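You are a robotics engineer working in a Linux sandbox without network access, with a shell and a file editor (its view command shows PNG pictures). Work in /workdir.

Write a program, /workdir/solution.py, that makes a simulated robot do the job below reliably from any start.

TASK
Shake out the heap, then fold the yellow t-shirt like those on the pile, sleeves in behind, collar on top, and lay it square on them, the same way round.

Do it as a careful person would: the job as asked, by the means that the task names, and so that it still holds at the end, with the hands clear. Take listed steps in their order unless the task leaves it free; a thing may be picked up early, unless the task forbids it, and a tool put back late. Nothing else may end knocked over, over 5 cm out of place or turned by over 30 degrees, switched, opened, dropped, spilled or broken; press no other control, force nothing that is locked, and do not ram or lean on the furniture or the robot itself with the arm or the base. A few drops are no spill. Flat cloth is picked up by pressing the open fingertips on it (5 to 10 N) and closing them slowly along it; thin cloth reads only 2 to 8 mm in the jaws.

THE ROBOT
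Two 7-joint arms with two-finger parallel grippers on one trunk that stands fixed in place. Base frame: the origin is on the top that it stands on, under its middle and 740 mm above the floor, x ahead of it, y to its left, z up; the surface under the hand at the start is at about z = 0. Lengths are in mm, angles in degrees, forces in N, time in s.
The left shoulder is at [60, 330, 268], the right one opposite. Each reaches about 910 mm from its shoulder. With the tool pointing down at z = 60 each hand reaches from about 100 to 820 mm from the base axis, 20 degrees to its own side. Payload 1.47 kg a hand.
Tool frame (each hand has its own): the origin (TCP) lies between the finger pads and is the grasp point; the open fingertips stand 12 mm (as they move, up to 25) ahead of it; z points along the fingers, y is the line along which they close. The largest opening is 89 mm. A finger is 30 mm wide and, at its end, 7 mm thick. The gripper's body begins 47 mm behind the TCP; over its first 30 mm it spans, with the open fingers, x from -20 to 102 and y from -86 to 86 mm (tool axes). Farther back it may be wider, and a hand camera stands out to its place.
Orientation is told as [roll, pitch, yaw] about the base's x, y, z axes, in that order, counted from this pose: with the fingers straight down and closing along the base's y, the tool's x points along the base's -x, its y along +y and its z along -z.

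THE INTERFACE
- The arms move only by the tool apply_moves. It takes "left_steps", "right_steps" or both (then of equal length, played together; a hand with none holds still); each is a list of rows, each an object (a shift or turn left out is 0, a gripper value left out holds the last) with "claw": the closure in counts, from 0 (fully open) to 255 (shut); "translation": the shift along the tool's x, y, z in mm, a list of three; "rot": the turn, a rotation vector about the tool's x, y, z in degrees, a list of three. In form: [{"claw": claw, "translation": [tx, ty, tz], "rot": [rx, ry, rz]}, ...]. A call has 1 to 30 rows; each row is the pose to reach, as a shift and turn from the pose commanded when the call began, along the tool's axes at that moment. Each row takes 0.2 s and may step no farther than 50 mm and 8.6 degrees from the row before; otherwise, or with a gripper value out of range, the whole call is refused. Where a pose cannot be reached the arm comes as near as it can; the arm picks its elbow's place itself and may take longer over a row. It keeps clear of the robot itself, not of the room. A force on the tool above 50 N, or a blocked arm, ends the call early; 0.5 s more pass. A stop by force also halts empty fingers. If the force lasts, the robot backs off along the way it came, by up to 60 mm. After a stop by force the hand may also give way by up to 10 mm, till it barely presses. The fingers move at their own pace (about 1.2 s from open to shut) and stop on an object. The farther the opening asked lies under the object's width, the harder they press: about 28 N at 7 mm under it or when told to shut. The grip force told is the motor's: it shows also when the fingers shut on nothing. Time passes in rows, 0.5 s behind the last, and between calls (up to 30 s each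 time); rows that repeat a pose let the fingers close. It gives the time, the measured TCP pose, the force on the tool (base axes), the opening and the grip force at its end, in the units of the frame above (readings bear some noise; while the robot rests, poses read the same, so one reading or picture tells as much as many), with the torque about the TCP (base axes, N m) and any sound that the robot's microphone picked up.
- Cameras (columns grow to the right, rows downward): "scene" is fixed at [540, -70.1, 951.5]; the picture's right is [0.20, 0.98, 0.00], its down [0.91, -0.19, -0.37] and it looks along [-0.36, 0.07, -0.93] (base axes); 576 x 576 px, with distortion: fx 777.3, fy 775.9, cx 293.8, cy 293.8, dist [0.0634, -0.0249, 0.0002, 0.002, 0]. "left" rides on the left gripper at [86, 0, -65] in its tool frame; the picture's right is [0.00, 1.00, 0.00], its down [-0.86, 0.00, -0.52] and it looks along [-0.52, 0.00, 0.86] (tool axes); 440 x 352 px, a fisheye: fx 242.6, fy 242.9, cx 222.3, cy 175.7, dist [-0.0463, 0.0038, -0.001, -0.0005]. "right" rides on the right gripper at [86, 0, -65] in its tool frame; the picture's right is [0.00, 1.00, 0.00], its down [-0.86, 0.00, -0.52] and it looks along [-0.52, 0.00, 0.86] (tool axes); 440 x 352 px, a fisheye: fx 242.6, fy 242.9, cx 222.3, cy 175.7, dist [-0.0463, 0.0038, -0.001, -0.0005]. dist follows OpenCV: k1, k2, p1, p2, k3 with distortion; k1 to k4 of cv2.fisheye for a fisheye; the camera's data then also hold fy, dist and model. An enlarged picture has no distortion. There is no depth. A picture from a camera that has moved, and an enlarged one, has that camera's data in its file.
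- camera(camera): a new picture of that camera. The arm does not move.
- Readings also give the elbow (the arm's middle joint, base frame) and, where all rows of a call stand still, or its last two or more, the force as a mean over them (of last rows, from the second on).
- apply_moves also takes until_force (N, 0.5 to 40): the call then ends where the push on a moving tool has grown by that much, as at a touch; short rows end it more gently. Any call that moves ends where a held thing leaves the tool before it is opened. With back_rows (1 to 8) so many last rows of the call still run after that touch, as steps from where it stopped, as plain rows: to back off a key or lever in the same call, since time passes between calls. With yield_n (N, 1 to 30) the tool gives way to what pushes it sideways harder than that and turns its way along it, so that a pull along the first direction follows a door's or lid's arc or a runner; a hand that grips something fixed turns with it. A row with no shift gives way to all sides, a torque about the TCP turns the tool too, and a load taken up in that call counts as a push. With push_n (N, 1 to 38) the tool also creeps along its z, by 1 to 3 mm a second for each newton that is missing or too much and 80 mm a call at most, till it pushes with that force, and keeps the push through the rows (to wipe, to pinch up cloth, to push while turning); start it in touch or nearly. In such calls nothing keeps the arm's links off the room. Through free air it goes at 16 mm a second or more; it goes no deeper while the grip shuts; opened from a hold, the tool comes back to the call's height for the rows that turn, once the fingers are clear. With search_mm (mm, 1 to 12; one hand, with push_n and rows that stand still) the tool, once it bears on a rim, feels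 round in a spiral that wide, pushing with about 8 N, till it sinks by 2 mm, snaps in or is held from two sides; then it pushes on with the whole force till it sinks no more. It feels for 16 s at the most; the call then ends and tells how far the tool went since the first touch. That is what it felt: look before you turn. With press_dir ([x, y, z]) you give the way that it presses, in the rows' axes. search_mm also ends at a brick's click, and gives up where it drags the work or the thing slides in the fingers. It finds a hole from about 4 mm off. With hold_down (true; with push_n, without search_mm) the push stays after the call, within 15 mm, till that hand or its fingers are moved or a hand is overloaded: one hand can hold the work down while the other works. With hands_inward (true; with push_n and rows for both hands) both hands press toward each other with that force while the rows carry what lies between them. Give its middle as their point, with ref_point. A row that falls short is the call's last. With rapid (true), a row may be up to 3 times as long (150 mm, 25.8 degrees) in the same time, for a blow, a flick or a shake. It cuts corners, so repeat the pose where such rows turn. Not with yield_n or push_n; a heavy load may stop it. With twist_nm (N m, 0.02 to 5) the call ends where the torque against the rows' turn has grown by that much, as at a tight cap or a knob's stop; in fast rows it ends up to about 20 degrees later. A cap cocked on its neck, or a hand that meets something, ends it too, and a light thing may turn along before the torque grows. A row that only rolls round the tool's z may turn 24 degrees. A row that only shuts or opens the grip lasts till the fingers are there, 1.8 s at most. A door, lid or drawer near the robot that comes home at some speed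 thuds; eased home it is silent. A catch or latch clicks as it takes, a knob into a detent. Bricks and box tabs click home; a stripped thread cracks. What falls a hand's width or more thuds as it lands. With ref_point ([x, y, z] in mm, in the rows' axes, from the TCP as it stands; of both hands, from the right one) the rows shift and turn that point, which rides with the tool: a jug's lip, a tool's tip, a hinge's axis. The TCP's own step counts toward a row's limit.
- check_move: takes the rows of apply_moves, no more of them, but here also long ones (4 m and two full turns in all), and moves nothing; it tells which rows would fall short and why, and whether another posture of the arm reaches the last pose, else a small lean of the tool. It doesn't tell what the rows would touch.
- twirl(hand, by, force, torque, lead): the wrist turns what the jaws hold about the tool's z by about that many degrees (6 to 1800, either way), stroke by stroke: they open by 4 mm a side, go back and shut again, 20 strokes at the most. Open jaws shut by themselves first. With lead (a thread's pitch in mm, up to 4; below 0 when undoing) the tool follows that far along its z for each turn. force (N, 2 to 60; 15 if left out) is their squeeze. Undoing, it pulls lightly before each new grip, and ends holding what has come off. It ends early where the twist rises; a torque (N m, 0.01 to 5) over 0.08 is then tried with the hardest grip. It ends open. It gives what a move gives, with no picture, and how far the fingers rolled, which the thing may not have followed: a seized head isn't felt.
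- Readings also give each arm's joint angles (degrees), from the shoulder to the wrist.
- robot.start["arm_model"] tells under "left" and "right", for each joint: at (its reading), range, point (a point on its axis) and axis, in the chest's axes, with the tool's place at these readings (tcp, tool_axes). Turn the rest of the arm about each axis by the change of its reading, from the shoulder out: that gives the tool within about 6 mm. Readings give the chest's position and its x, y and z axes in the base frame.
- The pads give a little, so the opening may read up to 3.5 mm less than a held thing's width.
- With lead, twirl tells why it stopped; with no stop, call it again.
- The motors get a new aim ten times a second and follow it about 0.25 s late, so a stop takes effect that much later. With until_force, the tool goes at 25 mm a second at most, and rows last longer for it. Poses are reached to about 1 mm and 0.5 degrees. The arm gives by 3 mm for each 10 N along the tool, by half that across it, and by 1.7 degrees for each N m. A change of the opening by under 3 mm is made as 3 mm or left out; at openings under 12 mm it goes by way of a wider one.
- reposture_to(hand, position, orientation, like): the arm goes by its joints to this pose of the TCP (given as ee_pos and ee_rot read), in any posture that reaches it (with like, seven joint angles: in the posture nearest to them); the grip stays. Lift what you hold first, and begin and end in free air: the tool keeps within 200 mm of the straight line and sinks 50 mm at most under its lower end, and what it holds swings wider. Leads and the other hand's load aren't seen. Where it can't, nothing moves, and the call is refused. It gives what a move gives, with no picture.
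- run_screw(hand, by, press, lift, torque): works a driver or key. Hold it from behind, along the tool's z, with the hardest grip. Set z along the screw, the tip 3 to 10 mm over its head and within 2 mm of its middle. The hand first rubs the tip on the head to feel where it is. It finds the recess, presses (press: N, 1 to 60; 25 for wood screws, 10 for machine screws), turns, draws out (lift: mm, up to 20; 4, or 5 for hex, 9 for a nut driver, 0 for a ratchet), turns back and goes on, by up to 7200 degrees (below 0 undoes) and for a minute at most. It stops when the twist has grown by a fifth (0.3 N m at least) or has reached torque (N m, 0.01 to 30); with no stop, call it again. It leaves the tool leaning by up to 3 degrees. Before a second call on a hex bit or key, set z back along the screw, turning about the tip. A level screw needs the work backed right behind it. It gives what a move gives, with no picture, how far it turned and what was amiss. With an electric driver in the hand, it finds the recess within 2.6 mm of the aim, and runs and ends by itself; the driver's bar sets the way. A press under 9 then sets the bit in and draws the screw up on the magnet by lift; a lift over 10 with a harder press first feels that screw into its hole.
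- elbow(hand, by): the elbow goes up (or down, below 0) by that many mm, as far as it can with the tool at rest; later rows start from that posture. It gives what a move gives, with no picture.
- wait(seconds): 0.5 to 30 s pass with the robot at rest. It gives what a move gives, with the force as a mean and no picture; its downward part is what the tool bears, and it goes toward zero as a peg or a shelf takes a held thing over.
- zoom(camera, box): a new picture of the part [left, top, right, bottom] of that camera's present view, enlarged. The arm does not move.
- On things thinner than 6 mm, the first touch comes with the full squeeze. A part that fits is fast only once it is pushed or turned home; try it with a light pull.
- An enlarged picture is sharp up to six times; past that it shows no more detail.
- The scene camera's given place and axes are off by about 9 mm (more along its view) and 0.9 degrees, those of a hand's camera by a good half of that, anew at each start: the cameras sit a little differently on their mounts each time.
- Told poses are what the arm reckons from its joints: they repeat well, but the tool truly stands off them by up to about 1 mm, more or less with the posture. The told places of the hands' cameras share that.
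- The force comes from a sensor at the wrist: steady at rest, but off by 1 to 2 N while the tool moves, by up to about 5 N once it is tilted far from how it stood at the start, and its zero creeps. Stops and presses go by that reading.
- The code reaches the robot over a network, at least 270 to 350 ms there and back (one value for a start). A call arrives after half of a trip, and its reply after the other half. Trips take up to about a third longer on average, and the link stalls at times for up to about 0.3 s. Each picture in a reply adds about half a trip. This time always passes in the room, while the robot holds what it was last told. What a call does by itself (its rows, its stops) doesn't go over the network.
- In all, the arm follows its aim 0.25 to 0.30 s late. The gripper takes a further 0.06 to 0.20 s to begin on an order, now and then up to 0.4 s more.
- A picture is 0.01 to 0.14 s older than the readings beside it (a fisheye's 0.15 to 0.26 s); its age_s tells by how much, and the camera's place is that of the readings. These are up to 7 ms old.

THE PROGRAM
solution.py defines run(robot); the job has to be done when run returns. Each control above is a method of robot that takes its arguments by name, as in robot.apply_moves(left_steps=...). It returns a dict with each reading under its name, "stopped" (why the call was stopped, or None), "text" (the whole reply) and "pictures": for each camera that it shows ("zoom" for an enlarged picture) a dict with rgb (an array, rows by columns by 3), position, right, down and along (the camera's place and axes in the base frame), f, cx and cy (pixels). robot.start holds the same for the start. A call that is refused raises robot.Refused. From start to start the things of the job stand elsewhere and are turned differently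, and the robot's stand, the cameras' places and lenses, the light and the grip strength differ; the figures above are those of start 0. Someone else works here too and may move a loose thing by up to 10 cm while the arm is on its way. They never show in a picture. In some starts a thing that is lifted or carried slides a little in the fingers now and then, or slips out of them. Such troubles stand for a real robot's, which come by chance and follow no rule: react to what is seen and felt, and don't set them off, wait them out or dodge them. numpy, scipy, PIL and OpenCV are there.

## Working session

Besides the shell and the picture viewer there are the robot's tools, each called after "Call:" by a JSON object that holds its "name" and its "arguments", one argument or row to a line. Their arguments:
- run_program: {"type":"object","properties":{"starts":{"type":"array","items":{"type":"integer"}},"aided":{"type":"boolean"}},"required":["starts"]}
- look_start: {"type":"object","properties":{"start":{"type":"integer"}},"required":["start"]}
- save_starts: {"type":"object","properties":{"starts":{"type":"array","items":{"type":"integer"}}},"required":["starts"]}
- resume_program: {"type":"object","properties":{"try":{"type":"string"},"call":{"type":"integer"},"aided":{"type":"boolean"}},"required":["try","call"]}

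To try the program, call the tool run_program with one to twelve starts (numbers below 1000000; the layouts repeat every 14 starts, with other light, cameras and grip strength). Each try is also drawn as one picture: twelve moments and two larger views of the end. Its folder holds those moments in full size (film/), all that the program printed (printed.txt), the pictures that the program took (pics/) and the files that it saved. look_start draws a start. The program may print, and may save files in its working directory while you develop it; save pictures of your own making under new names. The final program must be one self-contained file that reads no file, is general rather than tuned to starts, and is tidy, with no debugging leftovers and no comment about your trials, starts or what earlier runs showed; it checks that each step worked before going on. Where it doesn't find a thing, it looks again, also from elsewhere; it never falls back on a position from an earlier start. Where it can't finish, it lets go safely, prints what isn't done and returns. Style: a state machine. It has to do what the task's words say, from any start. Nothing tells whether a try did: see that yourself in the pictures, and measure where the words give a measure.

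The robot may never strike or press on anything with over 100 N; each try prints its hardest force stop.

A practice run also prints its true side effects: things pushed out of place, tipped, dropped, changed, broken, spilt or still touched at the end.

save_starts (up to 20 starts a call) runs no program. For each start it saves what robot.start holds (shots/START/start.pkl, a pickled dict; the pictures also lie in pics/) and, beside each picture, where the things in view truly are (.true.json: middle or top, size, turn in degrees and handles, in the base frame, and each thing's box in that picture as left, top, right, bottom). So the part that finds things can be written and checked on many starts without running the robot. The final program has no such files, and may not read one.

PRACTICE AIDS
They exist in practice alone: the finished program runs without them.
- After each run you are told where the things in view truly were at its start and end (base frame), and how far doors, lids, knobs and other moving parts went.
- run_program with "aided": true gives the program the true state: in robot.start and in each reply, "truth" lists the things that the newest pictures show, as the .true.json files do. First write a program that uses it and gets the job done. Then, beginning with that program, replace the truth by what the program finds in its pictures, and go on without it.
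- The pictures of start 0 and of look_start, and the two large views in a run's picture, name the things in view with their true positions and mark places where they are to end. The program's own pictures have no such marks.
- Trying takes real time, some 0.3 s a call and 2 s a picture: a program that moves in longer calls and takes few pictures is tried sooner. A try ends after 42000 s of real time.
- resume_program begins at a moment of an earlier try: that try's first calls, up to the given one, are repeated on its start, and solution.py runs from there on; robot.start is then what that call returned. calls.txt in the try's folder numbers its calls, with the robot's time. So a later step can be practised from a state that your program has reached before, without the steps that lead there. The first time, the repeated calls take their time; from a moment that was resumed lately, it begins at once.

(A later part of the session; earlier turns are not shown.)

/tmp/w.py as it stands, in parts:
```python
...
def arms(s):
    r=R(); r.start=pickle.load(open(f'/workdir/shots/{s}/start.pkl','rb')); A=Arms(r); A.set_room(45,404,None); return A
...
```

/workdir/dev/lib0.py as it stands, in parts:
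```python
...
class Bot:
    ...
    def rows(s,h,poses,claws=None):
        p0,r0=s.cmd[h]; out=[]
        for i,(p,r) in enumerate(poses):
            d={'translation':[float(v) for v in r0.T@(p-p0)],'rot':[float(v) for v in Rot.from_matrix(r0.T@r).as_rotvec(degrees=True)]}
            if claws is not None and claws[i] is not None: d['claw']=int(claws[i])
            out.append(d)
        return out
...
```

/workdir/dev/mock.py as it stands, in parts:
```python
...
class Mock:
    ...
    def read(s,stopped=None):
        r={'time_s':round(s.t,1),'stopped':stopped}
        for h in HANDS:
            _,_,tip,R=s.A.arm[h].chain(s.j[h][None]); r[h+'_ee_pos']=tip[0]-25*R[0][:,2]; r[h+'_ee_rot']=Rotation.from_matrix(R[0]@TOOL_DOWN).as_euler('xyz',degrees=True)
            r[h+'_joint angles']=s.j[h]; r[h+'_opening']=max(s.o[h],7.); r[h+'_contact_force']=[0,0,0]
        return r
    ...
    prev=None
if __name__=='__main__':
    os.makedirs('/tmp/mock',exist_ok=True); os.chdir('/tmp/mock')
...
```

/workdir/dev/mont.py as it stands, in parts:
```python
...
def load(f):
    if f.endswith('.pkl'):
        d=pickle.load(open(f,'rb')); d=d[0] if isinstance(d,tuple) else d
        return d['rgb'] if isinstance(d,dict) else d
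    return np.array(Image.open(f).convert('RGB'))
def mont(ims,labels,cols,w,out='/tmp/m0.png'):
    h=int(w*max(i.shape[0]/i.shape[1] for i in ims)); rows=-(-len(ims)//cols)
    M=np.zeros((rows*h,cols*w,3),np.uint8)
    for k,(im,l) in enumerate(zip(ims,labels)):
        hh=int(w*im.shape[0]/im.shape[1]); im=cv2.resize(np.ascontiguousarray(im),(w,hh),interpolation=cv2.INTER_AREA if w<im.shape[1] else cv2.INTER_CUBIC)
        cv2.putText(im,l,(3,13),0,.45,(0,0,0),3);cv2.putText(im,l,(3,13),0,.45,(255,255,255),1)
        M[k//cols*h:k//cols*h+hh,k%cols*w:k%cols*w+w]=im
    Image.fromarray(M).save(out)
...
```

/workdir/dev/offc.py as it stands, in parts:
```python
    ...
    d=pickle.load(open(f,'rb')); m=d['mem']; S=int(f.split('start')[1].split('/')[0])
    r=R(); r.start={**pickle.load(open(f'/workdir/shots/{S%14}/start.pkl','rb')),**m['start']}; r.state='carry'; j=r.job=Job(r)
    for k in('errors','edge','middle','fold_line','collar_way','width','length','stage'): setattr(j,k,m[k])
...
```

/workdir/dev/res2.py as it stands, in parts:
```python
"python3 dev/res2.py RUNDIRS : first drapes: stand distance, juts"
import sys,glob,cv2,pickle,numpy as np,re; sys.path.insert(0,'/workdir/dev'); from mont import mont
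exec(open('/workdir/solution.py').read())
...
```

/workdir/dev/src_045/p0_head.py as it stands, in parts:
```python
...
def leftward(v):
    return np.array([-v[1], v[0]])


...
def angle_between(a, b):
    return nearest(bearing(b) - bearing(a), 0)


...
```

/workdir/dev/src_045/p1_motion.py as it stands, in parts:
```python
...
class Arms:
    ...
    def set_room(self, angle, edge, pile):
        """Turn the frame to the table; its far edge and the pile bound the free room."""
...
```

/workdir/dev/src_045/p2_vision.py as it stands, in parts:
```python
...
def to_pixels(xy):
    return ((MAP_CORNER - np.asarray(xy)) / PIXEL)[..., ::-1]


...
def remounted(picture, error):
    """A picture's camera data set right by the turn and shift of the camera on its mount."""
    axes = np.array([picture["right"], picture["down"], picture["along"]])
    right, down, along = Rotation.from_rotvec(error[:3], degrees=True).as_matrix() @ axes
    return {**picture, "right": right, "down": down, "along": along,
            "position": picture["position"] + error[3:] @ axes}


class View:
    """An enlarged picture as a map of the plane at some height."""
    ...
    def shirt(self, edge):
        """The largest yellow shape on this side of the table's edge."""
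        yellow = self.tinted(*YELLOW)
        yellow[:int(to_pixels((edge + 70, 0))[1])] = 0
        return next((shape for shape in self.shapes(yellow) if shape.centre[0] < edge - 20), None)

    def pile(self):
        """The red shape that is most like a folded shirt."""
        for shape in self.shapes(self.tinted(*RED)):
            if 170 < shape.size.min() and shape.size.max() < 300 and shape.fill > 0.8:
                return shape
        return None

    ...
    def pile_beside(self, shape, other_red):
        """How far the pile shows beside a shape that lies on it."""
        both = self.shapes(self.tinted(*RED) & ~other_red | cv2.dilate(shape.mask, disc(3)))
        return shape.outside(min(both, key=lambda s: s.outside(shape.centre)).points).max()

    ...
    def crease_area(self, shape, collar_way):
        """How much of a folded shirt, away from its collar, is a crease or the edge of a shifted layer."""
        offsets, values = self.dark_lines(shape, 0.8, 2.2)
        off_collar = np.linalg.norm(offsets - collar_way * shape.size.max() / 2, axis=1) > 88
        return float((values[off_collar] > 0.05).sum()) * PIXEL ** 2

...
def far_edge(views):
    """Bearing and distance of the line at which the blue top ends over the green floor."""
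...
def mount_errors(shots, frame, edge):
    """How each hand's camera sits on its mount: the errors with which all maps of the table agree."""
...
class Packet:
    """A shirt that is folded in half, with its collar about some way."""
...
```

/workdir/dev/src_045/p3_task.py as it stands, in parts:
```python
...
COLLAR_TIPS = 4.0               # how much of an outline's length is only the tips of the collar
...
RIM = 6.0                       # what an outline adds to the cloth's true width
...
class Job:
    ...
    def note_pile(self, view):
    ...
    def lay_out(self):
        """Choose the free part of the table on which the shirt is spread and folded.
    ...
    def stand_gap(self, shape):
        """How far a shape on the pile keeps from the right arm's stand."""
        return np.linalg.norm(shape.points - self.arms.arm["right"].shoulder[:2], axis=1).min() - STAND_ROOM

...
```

Call:
{"name": "run_program", "arguments": {
  "starts": [364,378,310,311,312,313,314,315,316,318,319,320]
}}

```text
start 364: the program ran to its end; ended at 794 s after 227 calls; force stops 0; side effects: none; picture: runs/045_start364/film.png
truly, at the start (base frame, mm): yellow t-shirt middle [383.0, -9.0, 30.0], its own corners (two of the hem, then the upper outer ends) [[449.0, 38.0, 2.0], [369.0, 18.0, 4.0], [325.0, 55.0, 1.0], [487.0, -23.0, 1.0]], the middle of its top edge [301.0, -69.0, 9.0], 18% lying open; folded red t-shirt middle [475.0, -272.0, 31.0], turned 140.0 degrees; folded grey t-shirt middle [479.0, -277.0, 10.0], turned 137.0 degrees; black thumb nut middle [671.0, -287.0, 7.0], turned 45.0 degrees; black thumb nut middle [713.0, -245.0, 7.0], turned 45.0 degrees; spare sealer middle [704.0, -470.0, 56.0], turned 135.0 degrees
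truly, at the end (base frame, mm): yellow t-shirt middle [495.0, -262.0, 53.0], its own corners (two of the hem, then the upper outer ends) [[451.0, -386.0, 47.0], [373.0, -305.0, 47.0], [452.0, -287.0, 62.0], [553.0, -304.0, 50.0]], the middle of its top edge [407.0, -355.0, 43.0], 28% lying open; folded red t-shirt middle [475.0, -272.0, 31.0], turned 140.0 degrees; folded grey t-shirt middle [479.0, -277.0, 10.0], turned 137.0 degrees; black thumb nut middle [671.0, -287.0, 7.0], turned 45.0 degrees; black thumb nut middle [713.0, -245.0, 7.0], turned 45.0 degrees
truly, parts that move: spare sealer arm turns from 0 (shut) to 115 (open) degrees: 115 at the start, 115 to 115 on the way, 115 at the end
The shirt lies folded on the pile.

start 378: the program ran to its end; ended at 939 s after 264 calls; force stops 0; side effects: pressed on wallx- with the arm or base; picture: runs/045_start378/film.png
truly, at the start (base frame, mm): yellow t-shirt middle [383.0, -9.0, 30.0], its own corners (two of the hem, then the upper outer ends) [[449.0, 38.0, 2.0], [369.0, 18.0, 4.0], [325.0, 55.0, 1.0], [487.0, -23.0, 1.0]], the middle of its top edge [301.0, -69.0, 9.0], 18% lying open; folded red t-shirt middle [475.0, -272.0, 31.0], turned 140.0 degrees; folded grey t-shirt middle [479.0, -277.0, 10.0], turned 137.0 degrees; black thumb nut middle [671.0, -287.0, 7.0], turned 45.0 degrees; black thumb nut middle [713.0, -245.0, 7.0], turned 45.0 degrees
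truly, at the end (base frame, mm): yellow t-shirt middle [483.0, -274.0, 53.0], its own corners (two of the hem, then the upper outer ends) [[460.0, -390.0, 53.0], [366.0, -314.0, 49.0], [406.0, -300.0, 57.0], [533.0, -356.0, 50.0]], the middle of its top edge [404.0, -372.0, 39.0], 29% lying open; folded red t-shirt middle [475.0, -272.0, 31.0], turned 140.0 degrees; folded grey t-shirt middle [479.0, -277.0, 10.0], turned 137.0 degrees; black thumb nut middle [671.0, -287.0, 7.0], turned 45.0 degrees; black thumb nut middle [713.0, -245.0, 7.0], turned 45.0 degrees; spare sealer middle [704.0, -470.0, 56.0], turned 135.0 degrees
truly, parts that move: spare sealer arm turns from 0 (shut) to 115 (open) degrees: 115 at the start, 115 to 115 on the way, 115 at the end
take_edge: the right hand holds no cloth
take_edge: the right hand holds no cloth
take_edge: the right hand holds no cloth
fold_far_side: stopped in row 21 (right hand): the arm was blocked; the commanded pose is now the measured one
The shirt lies folded on the pile.

start 310: the program ran to its end; ended at 320 s after 96 calls; force stops 0; side effects: none; picture: runs/045_start310/film.png
truly, at the start (base frame, mm): yellow t-shirt middle [387.0, -166.0, 30.0], its own corners (two of the hem, then the upper outer ends) [[466.0, -177.0, 2.0], [395.0, -136.0, 4.0], [389.0, -79.0, 1.0], [452.0, -248.0, 1.0]], the middle of its top edge [285.0, -152.0, 9.0], 18% lying open; folded red t-shirt middle [281.0, -434.0, 31.0], turned 89.0 degrees; folded grey t-shirt middle [284.0, -436.0, 10.0], turned 86.0 degrees; black thumb nut middle [372.0, -577.0, 7.0], turned 0.0 degrees; black thumb nut middle [432.0, -577.0, 7.0], turned 0.0 degrees; jaw cover middle [358.0, -730.0, 21.0], turned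 90.0 degrees; spare sealer middle [267.0, -730.0, 56.0], turned 90.0 degrees; burnt element middle [402.0, -730.0, 19.0], turned 90.0 degrees
truly, at the end (base frame, mm): yellow t-shirt middle [287.0, -436.0, 54.0], its own corners (two of the hem, then the upper outer ends) [[186.0, -537.0, 44.0], [200.0, -359.0, 46.0], [230.0, -395.0, 68.0], [247.0, -516.0, 50.0]], the middle of its top edge [156.0, -447.0, 34.0], 31% lying open; folded red t-shirt middle [281.0, -434.0, 31.0], turned 89.0 degrees; folded grey t-shirt middle [284.0, -436.0, 10.0], turned 86.0 degrees; black thumb nut middle [372.0, -577.0, 7.0], turned 0.0 degrees; black thumb nut middle [432.0, -577.0, 7.0], turned 0.0 degrees; white sample pot middle [437.0, 595.0, 20.0], turned 90.0 degrees; red sample pot middle [352.0, 595.0, 20.0], turned 90.0 degrees
truly, parts that move: spare sealer arm turns from 0 (shut) to 115 (open) degrees: 115 at the start, 115 to 115 on the way, 115 at the end
The shirt lies folded on the pile.

start 311: the program ran to its end; ended at 1031 s after 295 calls; force stops 0; side effects: none; picture: runs/045_start311/film.png
truly, at the start (base frame, mm): yellow t-shirt middle [359.0, -59.0, 30.0], its own corners (two of the hem, then the upper outer ends) [[440.0, -55.0, 2.0], [361.0, -28.0, 4.0], [345.0, 27.0, 1.0], [439.0, -127.0, 1.0]], the middle of its top edge [257.0, -65.0, 9.0], 18% lying open; folded red t-shirt middle [281.0, -333.0, 31.0], turned 89.0 degrees; folded grey t-shirt middle [284.0, -336.0, 10.0], turned 87.0 degrees; black thumb nut middle [372.0, -477.0, 7.0], turned 0.0 degrees; black thumb nut middle [432.0, -477.0, 7.0], turned 0.0 degrees
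truly, at the end (base frame, mm): yellow t-shirt middle [292.0, -325.0, 53.0], its own corners (two of the hem, then the upper outer ends) [[179.0, -381.0, 52.0], [184.0, -247.0, 47.0], [240.0, -283.0, 65.0], [249.0, -409.0, 51.0]], the middle of its top edge [162.0, -325.0, 43.0], 28% lying open; folded red t-shirt middle [278.0, -331.0, 31.0], turned 89.0 degrees; folded grey t-shirt middle [281.0, -333.0, 10.0], turned 86.0 degrees; black thumb nut middle [372.0, -477.0, 7.0], turned 0.0 degrees; black thumb nut middle [432.0, -477.0, 7.0], turned 0.0 degrees
truly, parts that move: spare sealer arm turns from 0 (shut) to 115 (open) degrees: 115 at the start, 115 to 115 on the way, 115 at the end
take_sleeve: the collar is not seen
The shirt lies folded on the pile.

start 312: the program ran to its end; ended at 796 s after 231 calls; force stops 0; side effects: none; picture: runs/045_start312/film.png
truly, at the start (base frame, mm): yellow t-shirt middle [360.0, -55.0, 30.0], its own corners (two of the hem, then the upper outer ends) [[441.0, -52.0, 2.0], [363.0, -24.0, 4.0], [348.0, 31.0, 1.0], [439.0, -125.0, 1.0]], the middle of its top edge [258.0, -59.0, 9.0], 18% lying open; folded red t-shirt middle [285.0, -330.0, 31.0], turned 96.0 degrees; folded grey t-shirt middle [284.0, -338.0, 10.0], turned 94.0 degrees; black thumb nut middle [372.0, -477.0, 7.0], turned 0.0 degrees; black thumb nut middle [432.0, -477.0, 7.0], turned 0.0 degrees
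truly, at the end (base frame, mm): yellow t-shirt middle [294.0, -327.0, 55.0], its own corners (two of the hem, then the upper outer ends) [[195.0, -382.0, 48.0], [190.0, -274.0, 46.0], [239.0, -289.0, 71.0], [296.0, -389.0, 50.0]], the middle of its top edge [163.0, -356.0, 36.0], 28% lying open; folded red t-shirt middle [285.0, -330.0, 31.0], turned 96.0 degrees; folded grey t-shirt middle [284.0, -338.0, 10.0], turned 94.0 degrees; black thumb nut middle [372.0, -477.0, 7.0], turned 0.0 degrees; black thumb nut middle [432.0, -477.0, 7.0], turned 0.0 degrees; white sample pot middle [437.0, 695.0, 20.0], turned 90.0 degrees
truly, parts that move: spare sealer arm turns from 0 (shut) to 115 (open) degrees: 115 at the start, 115 to 115 on the way, 115 at the end
take_sleeve: the collar is not seen
The shirt lies folded on the pile.

start 313: the program ran to its end; ended at 382 s after 112 calls; force stops 0; side effects: none; picture: runs/045_start313/film.png
truly, at the start (base frame, mm): yellow t-shirt middle [332.0, -160.0, 30.0], its own corners (two of the hem, then the upper outer ends) [[410.0, -177.0, 2.0], [342.0, -131.0, 4.0], [340.0, -74.0, 1.0], [391.0, -247.0, 1.0]], the middle of its top edge [231.0, -140.0, 9.0], 18% lying open; folded red t-shirt middle [279.0, -434.0, 31.0], turned 91.0 degrees; folded grey t-shirt middle [282.0, -438.0, 10.0], turned 89.0 degrees; black thumb nut middle [372.0, -577.0, 7.0], turned 0.0 degrees; black thumb nut middle [432.0, -577.0, 7.0], turned 0.0 degrees; jaw cover middle [358.0, -730.0, 21.0], turned 90.0 degrees; spare sealer middle [267.0, -730.0, 56.0], turned 90.0 degrees; burnt element middle [402.0, -730.0, 19.0], turned 90.0 degrees; new element middle [446.0, -730.0, 19.0], turned 90.0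 degrees; strip rest middle [402.0, -730.0, 8.0], turned 90.0 degrees
truly, at the end (base frame, mm): yellow t-shirt middle [297.0, -435.0, 53.0], its own corners (two of the hem, then the upper outer ends) [[172.0, -527.0, 54.0], [197.0, -362.0, 47.0], [259.0, -380.0, 66.0], [249.0, -529.0, 51.0]], the middle of its top edge [165.0, -436.0, 43.0], 30% lying open; folded red t-shirt middle [277.0, -438.0, 31.0], turned 90.0 degrees; folded grey t-shirt middle [281.0, -441.0, 10.0], turned 88.0 degrees; black thumb nut middle [372.0, -577.0, 7.0], turned 0.0 degrees; black thumb nut middle [432.0, -577.0, 7.0], turned 0.0 degrees; white sample pot middle [437.0, 595.0, 20.0], turned 90.0 degrees; red sample pot middle [352.0, 595.0, 20.0], turned 90.0 degrees
truly, parts that move: spare sealer arm turns from 0 (shut) to 115 (open) degrees: 115 at the start, 115 to 115 on the way, 115 at the end
The shirt lies folded on the pile.

start 314: the program ran to its end; ended at 2833 s after 778 calls; force stops 0; side effects: none; picture: runs/045_start314/film.png
truly, at the start (base frame, mm): yellow t-shirt middle [313.0, -166.0, 30.0], its own corners (two of the hem, then the upper outer ends) [[394.0, -167.0, 2.0], [317.0, -135.0, 4.0], [304.0, -80.0, 1.0], [389.0, -239.0, 1.0]], the middle of its top edge [211.0, -166.0, 9.0], 18% lying open; folded red t-shirt middle [264.0, -434.0, 31.0], turned 86.0 degrees; black thumb nut middle [372.0, -577.0, 7.0], turned 0.0 degrees; folded grey t-shirt middle [266.0, -433.0, 10.0], turned 83.0 degrees; black thumb nut middle [432.0, -577.0, 7.0], turned 0.0 degrees; jaw cover middle [358.0, -730.0, 21.0], turned 90.0 degrees; spare sealer middle [267.0, -730.0, 56.0], turned 90.0 degrees; burnt element middle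 [402.0, -730.0, 19.0], turned 90.0 degrees; new element middle [446.0, -730.0, 19.0], turned 90.0 degrees; strip rest middle [402.0, -730.0, 8.0], turned 90.0 degrees; spare sealer arm middle [267.0, -931.0, 245.0], turned to 115.0 degrees (shut 0.0, open 115.0)
truly, at the end (base frame, mm): yellow t-shirt middle [276.0, -424.0, 55.0], its own corners (two of the hem, then the upper outer ends) [[150.0, -485.0, 51.0], [205.0, -331.0, 43.0], [234.0, -381.0, 71.0], [216.0, -506.0, 51.0]], the middle of its top edge [148.0, -414.0, 43.0], 27% lying open; folded red t-shirt middle [249.0, -428.0, 31.0], turned 85.0 degrees; folded grey t-shirt middle [251.0, -426.0, 10.0], turned 82.0 degrees; black thumb nut middle [372.0, -577.0, 7.0], turned 0.0 degrees; black thumb nut middle [432.0, -577.0, 7.0], turned 0.0 degrees; white sample pot middle [437.0, 595.0, 20.0], turned 90.0 degrees; red sample pot middle [352.0, 595.0, 20.0], turned 90.0 degrees
truly, parts that move: spare sealer arm turns from 0 (shut) to 115 (open) degrees: 115 at the start, 115 to 115 on the way, 115 at the end
spread: the right hand holds no cloth
take_sleeve: the collar is not seen
take_edge: the left hand holds no cloth
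take_edge: the left hand holds no cloth
take_edge: the left hand holds no cloth
spread: the right hand holds no cloth
take_edge: the left hand holds no cloth
Not done: the shirt on the pile is not square on it.

start 315: the program ran to its end; ended at 745 s after 225 calls; force stops 0; side effects: none; picture: runs/045_start315/film.png
truly, at the start (base frame, mm): yellow t-shirt middle [311.0, -318.0, 30.0], its own corners (two of the hem, then the upper outer ends) [[392.0, -326.0, 2.0], [318.0, -288.0, 4.0], [309.0, -232.0, 1.0], [381.0, -397.0, 1.0]], the middle of its top edge [210.0, -311.0, 9.0], 18% lying open; folded red t-shirt middle [172.0, -569.0, 31.0], turned 98.0 degrees; folded grey t-shirt middle [172.0, -578.0, 10.0], turned 95.0 degrees; black thumb nut middle [382.0, -727.0, 7.0], turned 0.0 degrees; black thumb nut middle [322.0, -727.0, 7.0], turned 0.0 degrees
truly, at the end (base frame, mm): yellow t-shirt middle [189.0, -572.0, 54.0], its own corners (two of the hem, then the upper outer ends) [[96.0, -658.0, 49.0], [78.0, -526.0, 44.0], [148.0, -557.0, 56.0], [207.0, -648.0, 51.0]], the middle of its top edge [60.0, -593.0, 43.0], 29% lying open; folded red t-shirt middle [172.0, -569.0, 31.0], turned 98.0 degrees; white sample pot middle [387.0, 445.0, 20.0], turned 90.0 degrees; folded grey t-shirt middle [172.0, -578.0, 10.0], turned 95.0 degrees; red sample pot middle [302.0, 445.0, 20.0], turned 90.0 degrees; green sample pot middle [302.0, 535.0, 20.0], turned 90.0 degrees; black thumb nut middle [322.0, -727.0, 7.0], turned 0.0 degrees; black thumb nut middle [382.0, -727.0, 7.0], turned 0.0 degrees; orange sample pot middle [382.0, 625.0, 20.0], turned 90.0 degrees
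truly, parts that move: spare sealer arm turns from 0 (shut) to 115 (open) degrees: 115 at the start, 115 to 115 on the way, 115 at the end
carry: an arm fell short
The shirt lies folded on the pile.

start 316: the program ran to its end; ended at 398 s after 111 calls; force stops 0; side effects: none; picture: runs/045_start316/film.png
truly, at the start (base frame, mm): yellow t-shirt middle [269.0, -308.0, 30.0], its own corners (two of the hem, then the upper outer ends) [[341.0, -344.0, 2.0], [286.0, -282.0, 4.0], [298.0, -227.0, 1.0], [305.0, -407.0, 1.0]], the middle of its top edge [177.0, -263.0, 9.0], 18% lying open; folded red t-shirt middle [198.0, -584.0, 31.0], turned 89.0 degrees; folded grey t-shirt middle [201.0, -586.0, 10.0], turned 86.0 degrees; black thumb nut middle [382.0, -727.0, 7.0], turned 0.0 degrees; black thumb nut middle [322.0, -727.0, 7.0], turned 0.0 degrees
truly, at the end (base frame, mm): yellow t-shirt middle [209.0, -580.0, 54.0], its own corners (two of the hem, then the upper outer ends) [[96.0, -671.0, 54.0], [106.0, -534.0, 43.0], [143.0, -538.0, 62.0], [181.0, -658.0, 50.0]], the middle of its top edge [83.0, -572.0, 43.0], 28% lying open; folded red t-shirt middle [198.0, -584.0, 31.0], turned 89.0 degrees; white sample pot middle [387.0, 445.0, 20.0], turned 90.0 degrees; folded grey t-shirt middle [201.0, -586.0, 10.0], turned 86.0 degrees; red sample pot middle [302.0, 445.0, 20.0], turned 90.0 degrees; black thumb nut middle [322.0, -727.0, 7.0], turned 0.0 degrees; green sample pot middle [302.0, 535.0, 20.0], turned 90.0 degrees; black thumb nut middle [382.0, -727.0, 7.0], turned 0.0 degrees; orange sample pot middle [382.0, 625.0, 20.0], turned 90.0 degrees
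The shirt lies folded on the pile.

start 318: the program ran to its end; ended at 321 s after 97 calls; force stops 0; side effects: none; picture: runs/045_start318/film.png
truly, at the start (base frame, mm): yellow t-shirt middle [344.0, -24.0, 30.0], its own corners (two of the hem, then the upper outer ends) [[425.0, -24.0, 2.0], [348.0, 7.0, 4.0], [335.0, 62.0, 1.0], [420.0, -97.0, 1.0]], the middle of its top edge [242.0, -25.0, 9.0], 18% lying open; folded red t-shirt middle [296.0, -334.0, 31.0], turned 89.0 degrees; folded grey t-shirt middle [298.0, -336.0, 10.0], turned 86.0 degrees; black thumb nut middle [372.0, -477.0, 7.0], turned 0.0 degrees; black thumb nut middle [432.0, -477.0, 7.0], turned 0.0 degrees
truly, at the end (base frame, mm): yellow t-shirt middle [307.0, -336.0, 54.0], its own corners (two of the hem, then the upper outer ends) [[194.0, -394.0, 46.0], [204.0, -272.0, 54.0], [263.0, -300.0, 65.0], [298.0, -409.0, 50.0]], the middle of its top edge [180.0, -350.0, 43.0], 29% lying open; folded red t-shirt middle [296.0, -334.0, 31.0], turned 89.0 degrees; folded grey t-shirt middle [298.0, -336.0, 10.0], turned 86.0 degrees; black thumb nut middle [372.0, -477.0, 7.0], turned 0.0 degrees; black thumb nut middle [432.0, -477.0, 7.0], turned 0.0 degrees
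The shirt lies folded on the pile.

start 319: the program ran to its end; ended at 384 s after 113 calls; force stops 0; side effects: none; picture: runs/045_start319/film.png
truly, at the start (base frame, mm): yellow t-shirt middle [303.0, -295.0, 30.0], its own corners (two of the hem, then the upper outer ends) [[384.0, -302.0, 2.0], [310.0, -265.0, 4.0], [300.0, -209.0, 1.0], [374.0, -373.0, 1.0]], the middle of its top edge [202.0, -289.0, 9.0], 18% lying open; folded red t-shirt middle [216.0, -575.0, 31.0], turned 94.0 degrees; folded grey t-shirt middle [216.0, -581.0, 10.0], turned 92.0 degrees; black thumb nut middle [382.0, -727.0, 7.0], turned 0.0 degrees; black thumb nut middle [322.0, -727.0, 7.0], turned 0.0 degrees
truly, at the end (base frame, mm): yellow t-shirt middle [220.0, -576.0, 56.0], its own corners (two of the hem, then the upper outer ends) [[113.0, -674.0, 47.0], [162.0, -496.0, 50.0], [151.0, -544.0, 58.0], [190.0, -643.0, 57.0]], the middle of its top edge [91.0, -578.0, 34.0], 28% lying open; folded red t-shirt middle [216.0, -575.0, 31.0], turned 94.0 degrees; white sample pot middle [387.0, 445.0, 20.0], turned 90.0 degrees; folded grey t-shirt middle [216.0, -581.0, 10.0], turned 92.0 degrees; red sample pot middle [302.0, 445.0, 20.0], turned 90.0 degrees; black thumb nut middle [322.0, -727.0, 7.0], turned 0.0 degrees; green sample pot middle [302.0, 535.0, 20.0], turned 90.0 degrees; black thumb nut middle [382.0, -727.0, 7.0], turned 0.0 degrees; orange sample pot middle [382.0, 625.0, 20.0], turned 90.0 degrees
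truly, parts that move: spare sealer arm turns from 0 (shut) to 115 (open) degrees: 115 at the start, 115 to 115 on the way, 115 at the end
The shirt lies folded on the pile.

start 320: the program ran to its end; ended at 681 s after 193 calls; force stops 0; side effects: none; picture: runs/045_start320/film.png
truly, at the start (base frame, mm): yellow t-shirt middle [386.0, -54.0, 30.0], its own corners (two of the hem, then the upper outer ends) [[464.0, -74.0, 2.0], [397.0, -25.0, 4.0], [397.0, 32.0, 1.0], [441.0, -142.0, 1.0]], the middle of its top edge [286.0, -29.0, 9.0], 18% lying open; folded red t-shirt middle [320.0, -339.0, 31.0], turned 82.0 degrees; folded grey t-shirt middle [323.0, -335.0, 10.0], turned 80.0 degrees; black thumb nut middle [432.0, -477.0, 7.0], turned 0.0 degrees; black thumb nut middle [372.0, -477.0, 7.0], turned 0.0 degrees; burnt element middle [402.0, -630.0, 19.0], turned 90.0 degrees; new element middle [446.0, -630.0, 19.0], turned 90.0 degrees; jaw cover middle [358.0, -630.0, 21.0], turned 90.0 degrees; strip rest middle [402.0, -630.0, 8.0], turned 90.0 degrees; spare sealer middle [267.0, -630.0, 56.0], turned 90.0 degrees
truly, at the end (base frame, mm): yellow t-shirt middle [334.0, -340.0, 53.0], its own corners (two of the hem, then the upper outer ends) [[217.0, -394.0, 50.0], [243.0, -214.0, 42.0], [304.0, -305.0, 62.0], [325.0, -411.0, 50.0]], the middle of its top edge [209.0, -338.0, 43.0], 30% lying open; folded red t-shirt middle [320.0, -338.0, 31.0], turned 82.0 degrees; folded grey t-shirt middle [323.0, -335.0, 10.0], turned 80.0 degrees; black thumb nut middle [372.0, -477.0, 7.0], turned 0.0 degrees; black thumb nut middle [432.0, -477.0, 7.0], turned 0.0 degrees; white sample pot middle [437.0, 695.0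, 20.0], turned 90.0 degrees
truly, parts that move: spare sealer arm turns from 0 (shut) to 115 (open) degrees: 115 at the start, 115 to 115 on the way, 115 at the end
The shirt lies folded on the pile.
```

```bash
cd /workdir; ls runs/045_start314 runs/045_start314/film; ls runs/045_start314/pics | head -20; ls runs/045_start314/pics | wc -l; cat runs/045_start314/pics/$(ls runs/045_start314/pics | grep json | tail -1); head -30 runs/045_start314/calls.txt | cut -c1-300
```

```text
runs/045_start314:
calls.txt
film
film.png
pics
printed.txt
solution.py

runs/045_start314/film:
00_0s.png
01_59s.png
02_140s.png
03_240s.png
04_388s.png
05_614s.png
06_951s.png
07_1176s.png
08_1452s.png
09_1796s.png
10_2341s.png
11_2833s.png
000_left.json
000_left.png
000_right.json
000_right.png
000_scene.json
000_scene.png
007_zoom.json
007_zoom.png
008_zoom.json
008_zoom.png
010_zoom.json
010_zoom.png
013_zoom.json
013_zoom.png
015_zoom.json
015_zoom.png
018_zoom.json
018_zoom.png
021_zoom.json
021_zoom.png
238
{"position": [382.9, -463.5, 419.9], "right": [-0.4384, -0.8965, 0.0628], "down": [-0.6886, 0.3799, 0.6176], "along": [-0.5776, 0.2276, -0.784], "f": 197.5, "cx": 225.2, "cy": 291.0, "age_s": 0.196}1 2.1 s apply_moves
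2 6.8 s reposture_to
3 10.7 s reposture_to
4 11.9 s apply_moves
5 12.3 s zoom
6 12.9 s zoom
7 16.1 s apply_moves
8 16.5 s zoom
9 21.6 s apply_moves
10 22.1 s zoom
11 26.2 s apply_moves
12 26.6 s zoom
13 31.0 s apply_moves
14 31.4 s zoom
15 37.9 s apply_moves
16 38.2 s zoom
17 42.3 s apply_moves
18 43.7 s reposture_to
19 44.0 s zoom
20 46.1 s apply_moves
21 51.6 s apply_moves
22 58.7 s apply_moves
23 62.7 s apply_moves
24 63.0 s zoom
25 69.3 s apply_moves
26 73.7 s apply_moves
27 76.8 s apply_moves
28 79.5 s apply_moves
29 85.0 s apply_moves
30 87.3 s apply_moves
```

View /workdir/runs/045_start314/film.png

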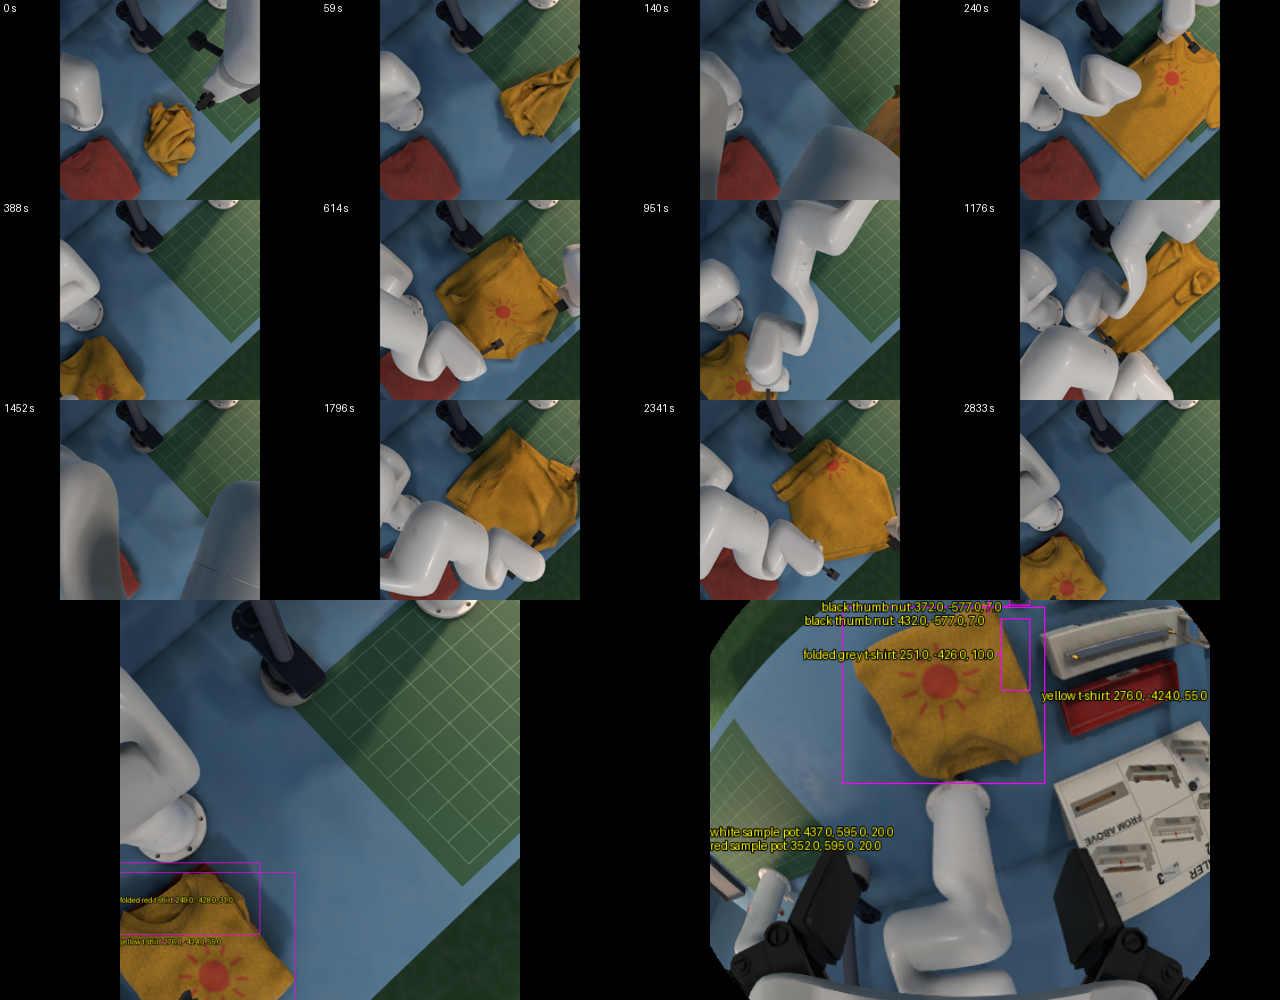

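```bash
cd /workdir && cat > dev/fin.py <<'E'
"python3 dev/fin.py RUNDIRS : replay the inspections of runs of the final build"
import sys,glob,cv2,pickle,json,os,numpy as np; sys.path.insert(0,'/workdir/dev'); from mont import mont
exec(''.join(open(f).read() for f in sorted(glob.glob('/workdir/src/p?_*.py'))))
def pics(r):
    P=[]
    for f in sorted(glob.glob(r+'/pics/*_zoom.json'),key=lambda f:int(os.path.basename(f).split('_')[0])):
        p={k:np.array(v) if isinstance(v,list) else v for k,v in json.load(open(f)).items()}; p['rgb']=cv2.imread(f[:-4]+'png')[...,::-1]; p['n']=os.path.basename(f).split('_')[0]; P.append(p)
    return P
def setup(r):
    P=pics(r); S=int(r.split('start')[-1]); c='/tmp/fin_'+r.replace('/','_')+'.pkl'
    class R: start=pickle.load(open(f'/workdir/shots/{S%14}/start.pkl','rb'))
    j=Job(R)
    if not os.path.exists(c):
        shots=list(zip(['left','right','left','left','right','right'],P)); t=far_edge([View(p,np.eye(3),0) for p in P[:2]]); j.arms.set_room(*t,None)
        E=mount_errors(shots,j.arms.frame,t[1]); pickle.dump((E,far_edge([View(remounted(p,E[h]),np.eye(3),0) for h,p in shots])),open(c,'wb'))
    j.errors,(a,j.edge)=pickle.load(open(c,'rb')); j.arms.set_room(a,j.edge,None)
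    j.V=lambda p,h,z:View(remounted(p,j.errors[h]),j.arms.frame,z)
    j.note_pile(j.V(P[6],'right',40)); j.lay_out(); return j,P,S
if __name__=='__main__':
  ims=[];n=[]
  for r in sys.argv[1:]:
    j,P,S=setup(r); rows=[]
    for p in P[7:]:
        if np.linalg.norm(p['position']-P[6]['position'])>40: continue
        v=j.V(p,'right',40)
        if j.note_pile(v): continue
        v=j.V(p,'right',52); s=v.shirt(j.edge)
        if s is None: continue
        w=j.collar_way; k=Packet(s,w); ax=np.array([w,leftward(w)]); size=np.array([j.length,j.width])+RIM; sp=(s.points-j.target)@ax.T
        e=np.array([sp.min(0)+size/2,sp.max(0)-size/2-(COLLAR_TIPS,0)])
        txt='%d L%-2d %4s pile %3.0f %4.0f %3.0fx%3.0f gap %3.0f shirt %3.0f| misfit %3.0f %3.0f ang %4.1f| fold %3.0f collar %3.0f sides %3.0f %3.0f | jut %2.0f rough %2.0f fill %.2f crease %4.0f red %2.0f'%(S,S%14,p['n'],*j.pile.centre,j.length,j.width,j.stand_gap(j.pile),j.stand_gap(s),*((k.length,k.width)-size),angle_between(w,k.way),e[0,0],e[1,0],e[0,1],e[1,1],k.jut,k.rough,s.fill,v.crease_area(s,w),v.pile_beside(s,j.other_red))
        x,y=np.round(to_pixels(j.pile.centre)).astype(int); rows.append((txt,v.rgb[y-105:y+105,x-100:x+100],f"{S} {p['n']}"))
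    for t,i,m in rows[-1:] if os.environ.get('LAST') else rows: print(t); ims.append(i); n.append(m)
  k=min(len(ims),int(os.environ.get('K',8))); mont([cv2.resize(i,None,fx=2,fy=2,interpolation=cv2.INTER_CUBIC) for i in ims],n,k,min(400,1600//k))
E
python3 dev/fin.py runs/045_*
```

```text
310 L2   127 pile 276 -438 247x213 gap  23 shirt   8| misfit  -4  16 ang  2.3| fold   3 collar  -5 sides  -3  15 | jut 10 rough  7 fill 0.87 crease    0 red  3
311 L3   124 pile 283 -335 246x215 gap  16 shirt  22| misfit  -1  -1 ang  2.1| fold -10 collar -20 sides  -2   3 | jut  2 rough  2 fill 0.92 crease    0 red  3
311 L3   243 pile 280 -333 246x215 gap  12 shirt   2| misfit  -0   7 ang  4.4| fold  -2 collar  -6 sides   2  18 | jut  5 rough  3 fill 0.90 crease    0 red  3
311 L3   349 pile 280 -332 246x213 gap  12 shirt   4| misfit  -3   1 ang -2.3| fold   0 collar  -9 sides  -9  -3 | jut  6 rough  5 fill 0.91 crease    0 red  3
312 L4   151 pile 287 -332 243x214 gap  16 shirt  18| misfit  -4  -3 ang  1.4| fold  -7 collar -18 sides   2   2 | jut  4 rough  2 fill 0.91 crease    0 red  3
312 L4   279 pile 288 -332 242x214 gap  17 shirt   1| misfit  -2 -16 ang  2.1| fold   4 collar  -1 sides   3 -11 | jut  3 rough  6 fill 0.90 crease    0 red  3
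313 L5   147 pile 274 -444 246x216 gap  20 shirt  12| misfit   1   0 ang -1.5| fold  -8 collar -10 sides  -3  -0 | jut  3 rough  2 fill 0.92 crease    0 red  3
314 L6   147 pile 261 -439 247x216 gap   9 shirt  -2| misfit   5  -6 ang -0.2| fold -10 collar  -9 sides   3  -3 | jut  3 rough  3 fill 0.91 crease    0 red  3
314 L6   307 pile 248 -430 247x216 gap  -9 shirt -16| misfit   4 -15 ang  3.2| fold  -6 collar -12 sides   9   1 | jut  4 rough  2 fill 0.91 crease    0 red  3
314 L6   394 pile 248 -428 247x215 gap  -9 shirt  -1| misfit  -7  -3 ang  2.0| fold -12 collar -23 sides   6   9 | jut  5 rough  4 fill 0.91 crease    4 red  3
314 L6   523 pile 248 -428 247x215 gap -10 shirt -13| misfit  -5  12 ang  0.2| fold  -1 collar -10 sides  -0  12 | jut  7 rough  3 fill 0.89 crease    0 red  3
314 L6   610 pile 248 -428 247x216 gap  -9 shirt  -4| misfit  -3  -1 ang  6.9| fold -13 collar -18 sides  -7  12 | jut  4 rough  2 fill 0.90 crease   97 red  3
314 L6   848 pile 247 -430 247x215 gap  -9 shirt  -5| misfit  -4  -5 ang -1.9| fold -12 collar -17 sides  -4 -11 | jut  7 rough  7 fill 0.88 crease    0 red  3Traceback (most recent call last):
  File "/workdir/dev/fin.py", line 22, in <module>
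    j,P,S=setup(r); rows=[]
          ~~~~~^^^
  File "/workdir/dev/fin.py", line 18, in setup
    j.note_pile(j.V(P[6],'right',40)); j.lay_out(); return j,P,S
                                       ~~~~~~~~~^^
  File "<string>", line 1054, in lay_out
AttributeError: 'NoneType' object has no attribute 'points'
```

View /tmp/m0.png

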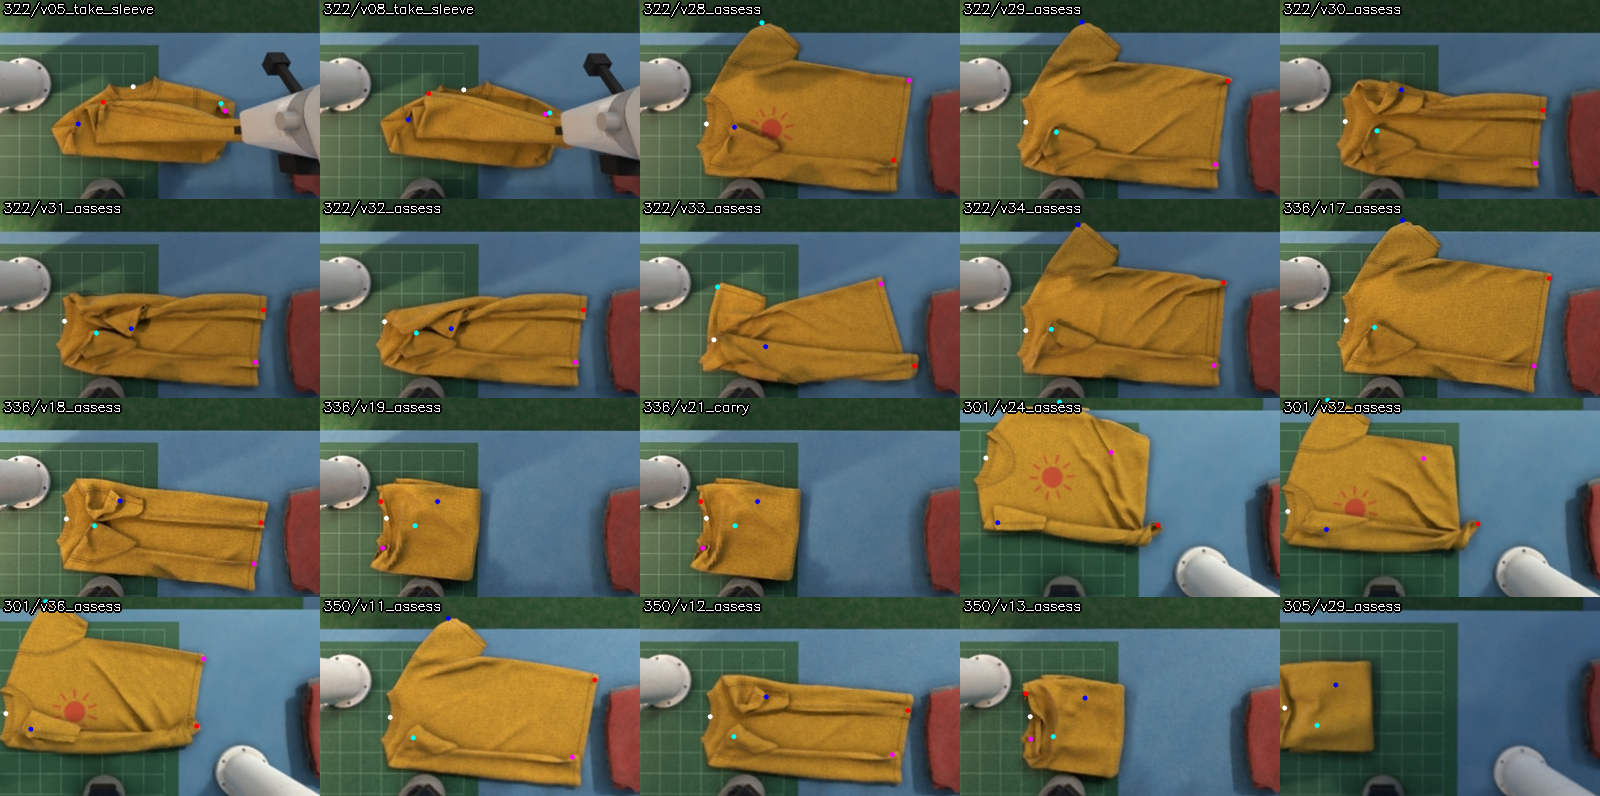

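```bash
cd /workdir && python3 - <<'E'
s=open('dev/fin.py').read()
s=s.replace("    class R:","    while int(P[3]['n'])-int(P[2]['n'])==1: P=P[2:]; print(S,'survey looked again')\n    class R:")
open('dev/fin.py','w').write(s)
E
rm /tmp/fin_*315*; python3 dev/fin.py runs/045_* | tail -14; cp /tmp/m0.png /tmp/m1.png; python3 dev/res2.py runs/03[3-8]_* runs/043_* 2>/dev/null | cut -c1-60 | sort -k8 -n | head -20
```

```text
314 L6   394 pile 248 -428 247x215 gap  -9 shirt  -1| misfit  -7  -3 ang  2.0| fold -12 collar -23 sides   6   9 | jut  5 rough  4 fill 0.91 crease    4 red  3
314 L6   523 pile 248 -428 247x215 gap -10 shirt -13| misfit  -5  12 ang  0.2| fold  -1 collar -10 sides  -0  12 | jut  7 rough  3 fill 0.89 crease    0 red  3
314 L6   610 pile 248 -428 247x216 gap  -9 shirt  -4| misfit  -3  -1 ang  6.9| fold -13 collar -18 sides  -7  12 | jut  4 rough  2 fill 0.90 crease   97 red  3
314 L6   848 pile 247 -430 247x215 gap  -9 shirt  -5| misfit  -4  -5 ang -1.9| fold -12 collar -17 sides  -4 -11 | jut  7 rough  7 fill 0.88 crease    0 red  3
315 survey looked again
315 L7   272 pile 170 -571 246x218 gap  51 shirt  49| misfit  -1  -2 ang  0.6| fold  -3 collar  -8 sides   2  -0 | jut  4 rough  4 fill 0.90 crease    2 red  3
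316 L8   145 pile 197 -584 246x214 gap  63 shirt  52| misfit  -7  -5 ang -1.5| fold  -2 collar -11 sides   0  -6 | jut  5 rough  6 fill 0.90 crease   14 red  3
318 L10  129 pile 298 -335 246x215 gap  31 shirt  20| misfit  -4   0 ang  3.7| fold   3 collar  -6 sides  -2   8 | jut  4 rough  4 fill 0.92 crease    0 red  3
319 L11  147 pile 217 -578 244x215 gap  68 shirt  60| misfit  -6 -12 ang -1.7| fold   4 collar  -3 sides   2  -7 | jut  3 rough  3 fill 0.92 crease   20 red  3
320 L12  142 pile 319 -343 246x217 gap  49 shirt  49| misfit  -3   9 ang  1.4| fold   1 collar  -6 sides  -5   4 | jut 13 rough  5 fill 0.88 crease  243 red  3
320 L12  238 pile 319 -342 247x216 gap  48 shirt  51| misfit  -6  12 ang  3.3| fold   0 collar  -8 sides  -7   7 | jut  5 rough  3 fill 0.89 crease   40 red  3
364 L0   149 pile 148 -529 246x216 gap 191 shirt 181| misfit  -9  10 ang  3.4| fold   1 collar -11 sides   2  13 | jut  6 rough  2 fill 0.88 crease  153 red  3
364 L0   273 pile 148 -529 246x216 gap 190 shirt 191| misfit  -3 -11 ang -0.4| fold  -8 collar -14 sides   8  -3 | jut  4 rough  6 fill 0.90 crease    0 red  3
378 L0   315 pile 146 -529 250x220 gap 185 shirt 170| misfit  -4  11 ang  2.1| fold   6 collar  -1 sides  -1  11 | jut  7 rough  4 fill 0.89 crease   20 red  3
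{'name': 'yellow t-shirt', 'centre': [304.0, -432.0, 54.0], 
035 209 L13 stand pile 115 shirt  96 rel [ 208 -126]| size 2
036 230 L6  stand pile 113 shirt  96 rel [215 -91]| size 243
043 283 L3  stand pile 117 shirt  96 rel [226  -2]| size 252
043 286 L6  stand pile 111 shirt  98 rel [213 -93]| size 246
034 174 L6  stand pile 112 shirt 102 rel [215 -87]| size 245
036 228 L4  stand pile 115 shirt 104 rel [227 -24]| size 257
035 198 L2  stand pile 127 shirt 105 rel [ 225 -104]| size 2
043 293 L13 stand pile 114 shirt 105 rel [ 210 -125]| size 2
036 233 L9  stand pile 120 shirt 107 rel [ 219 -110]| size 2
043 286 L6  stand pile 116 shirt 107 rel [219 -97]| size 255
035 199 L3  stand pile 116 shirt 110 rel [225  -2]| size 240
043 285 L5  stand pile 120 shirt 110 rel [ 218 -113]| size 2
035 201 L5  stand pile 123 shirt 111 rel [ 222 -109]| size 2
035 197 L1  stand pile 123 shirt 113 rel [ 204 -149]| size 2
036 226 L2  stand pile 124 shirt 113 rel [ 224 -103]| size 2
036 225 L1  stand pile 122 shirt 117 rel [ 205 -147]| size 2
043 293 L13 stand pile 114 shirt 117 rel [ 209 -124]| size 2
043 290 L10 stand pile 129 shirt 121 rel [241  -4]| size 265
035 206 L10 stand pile 129 shirt 124 rel [239  -3]| size 246
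```

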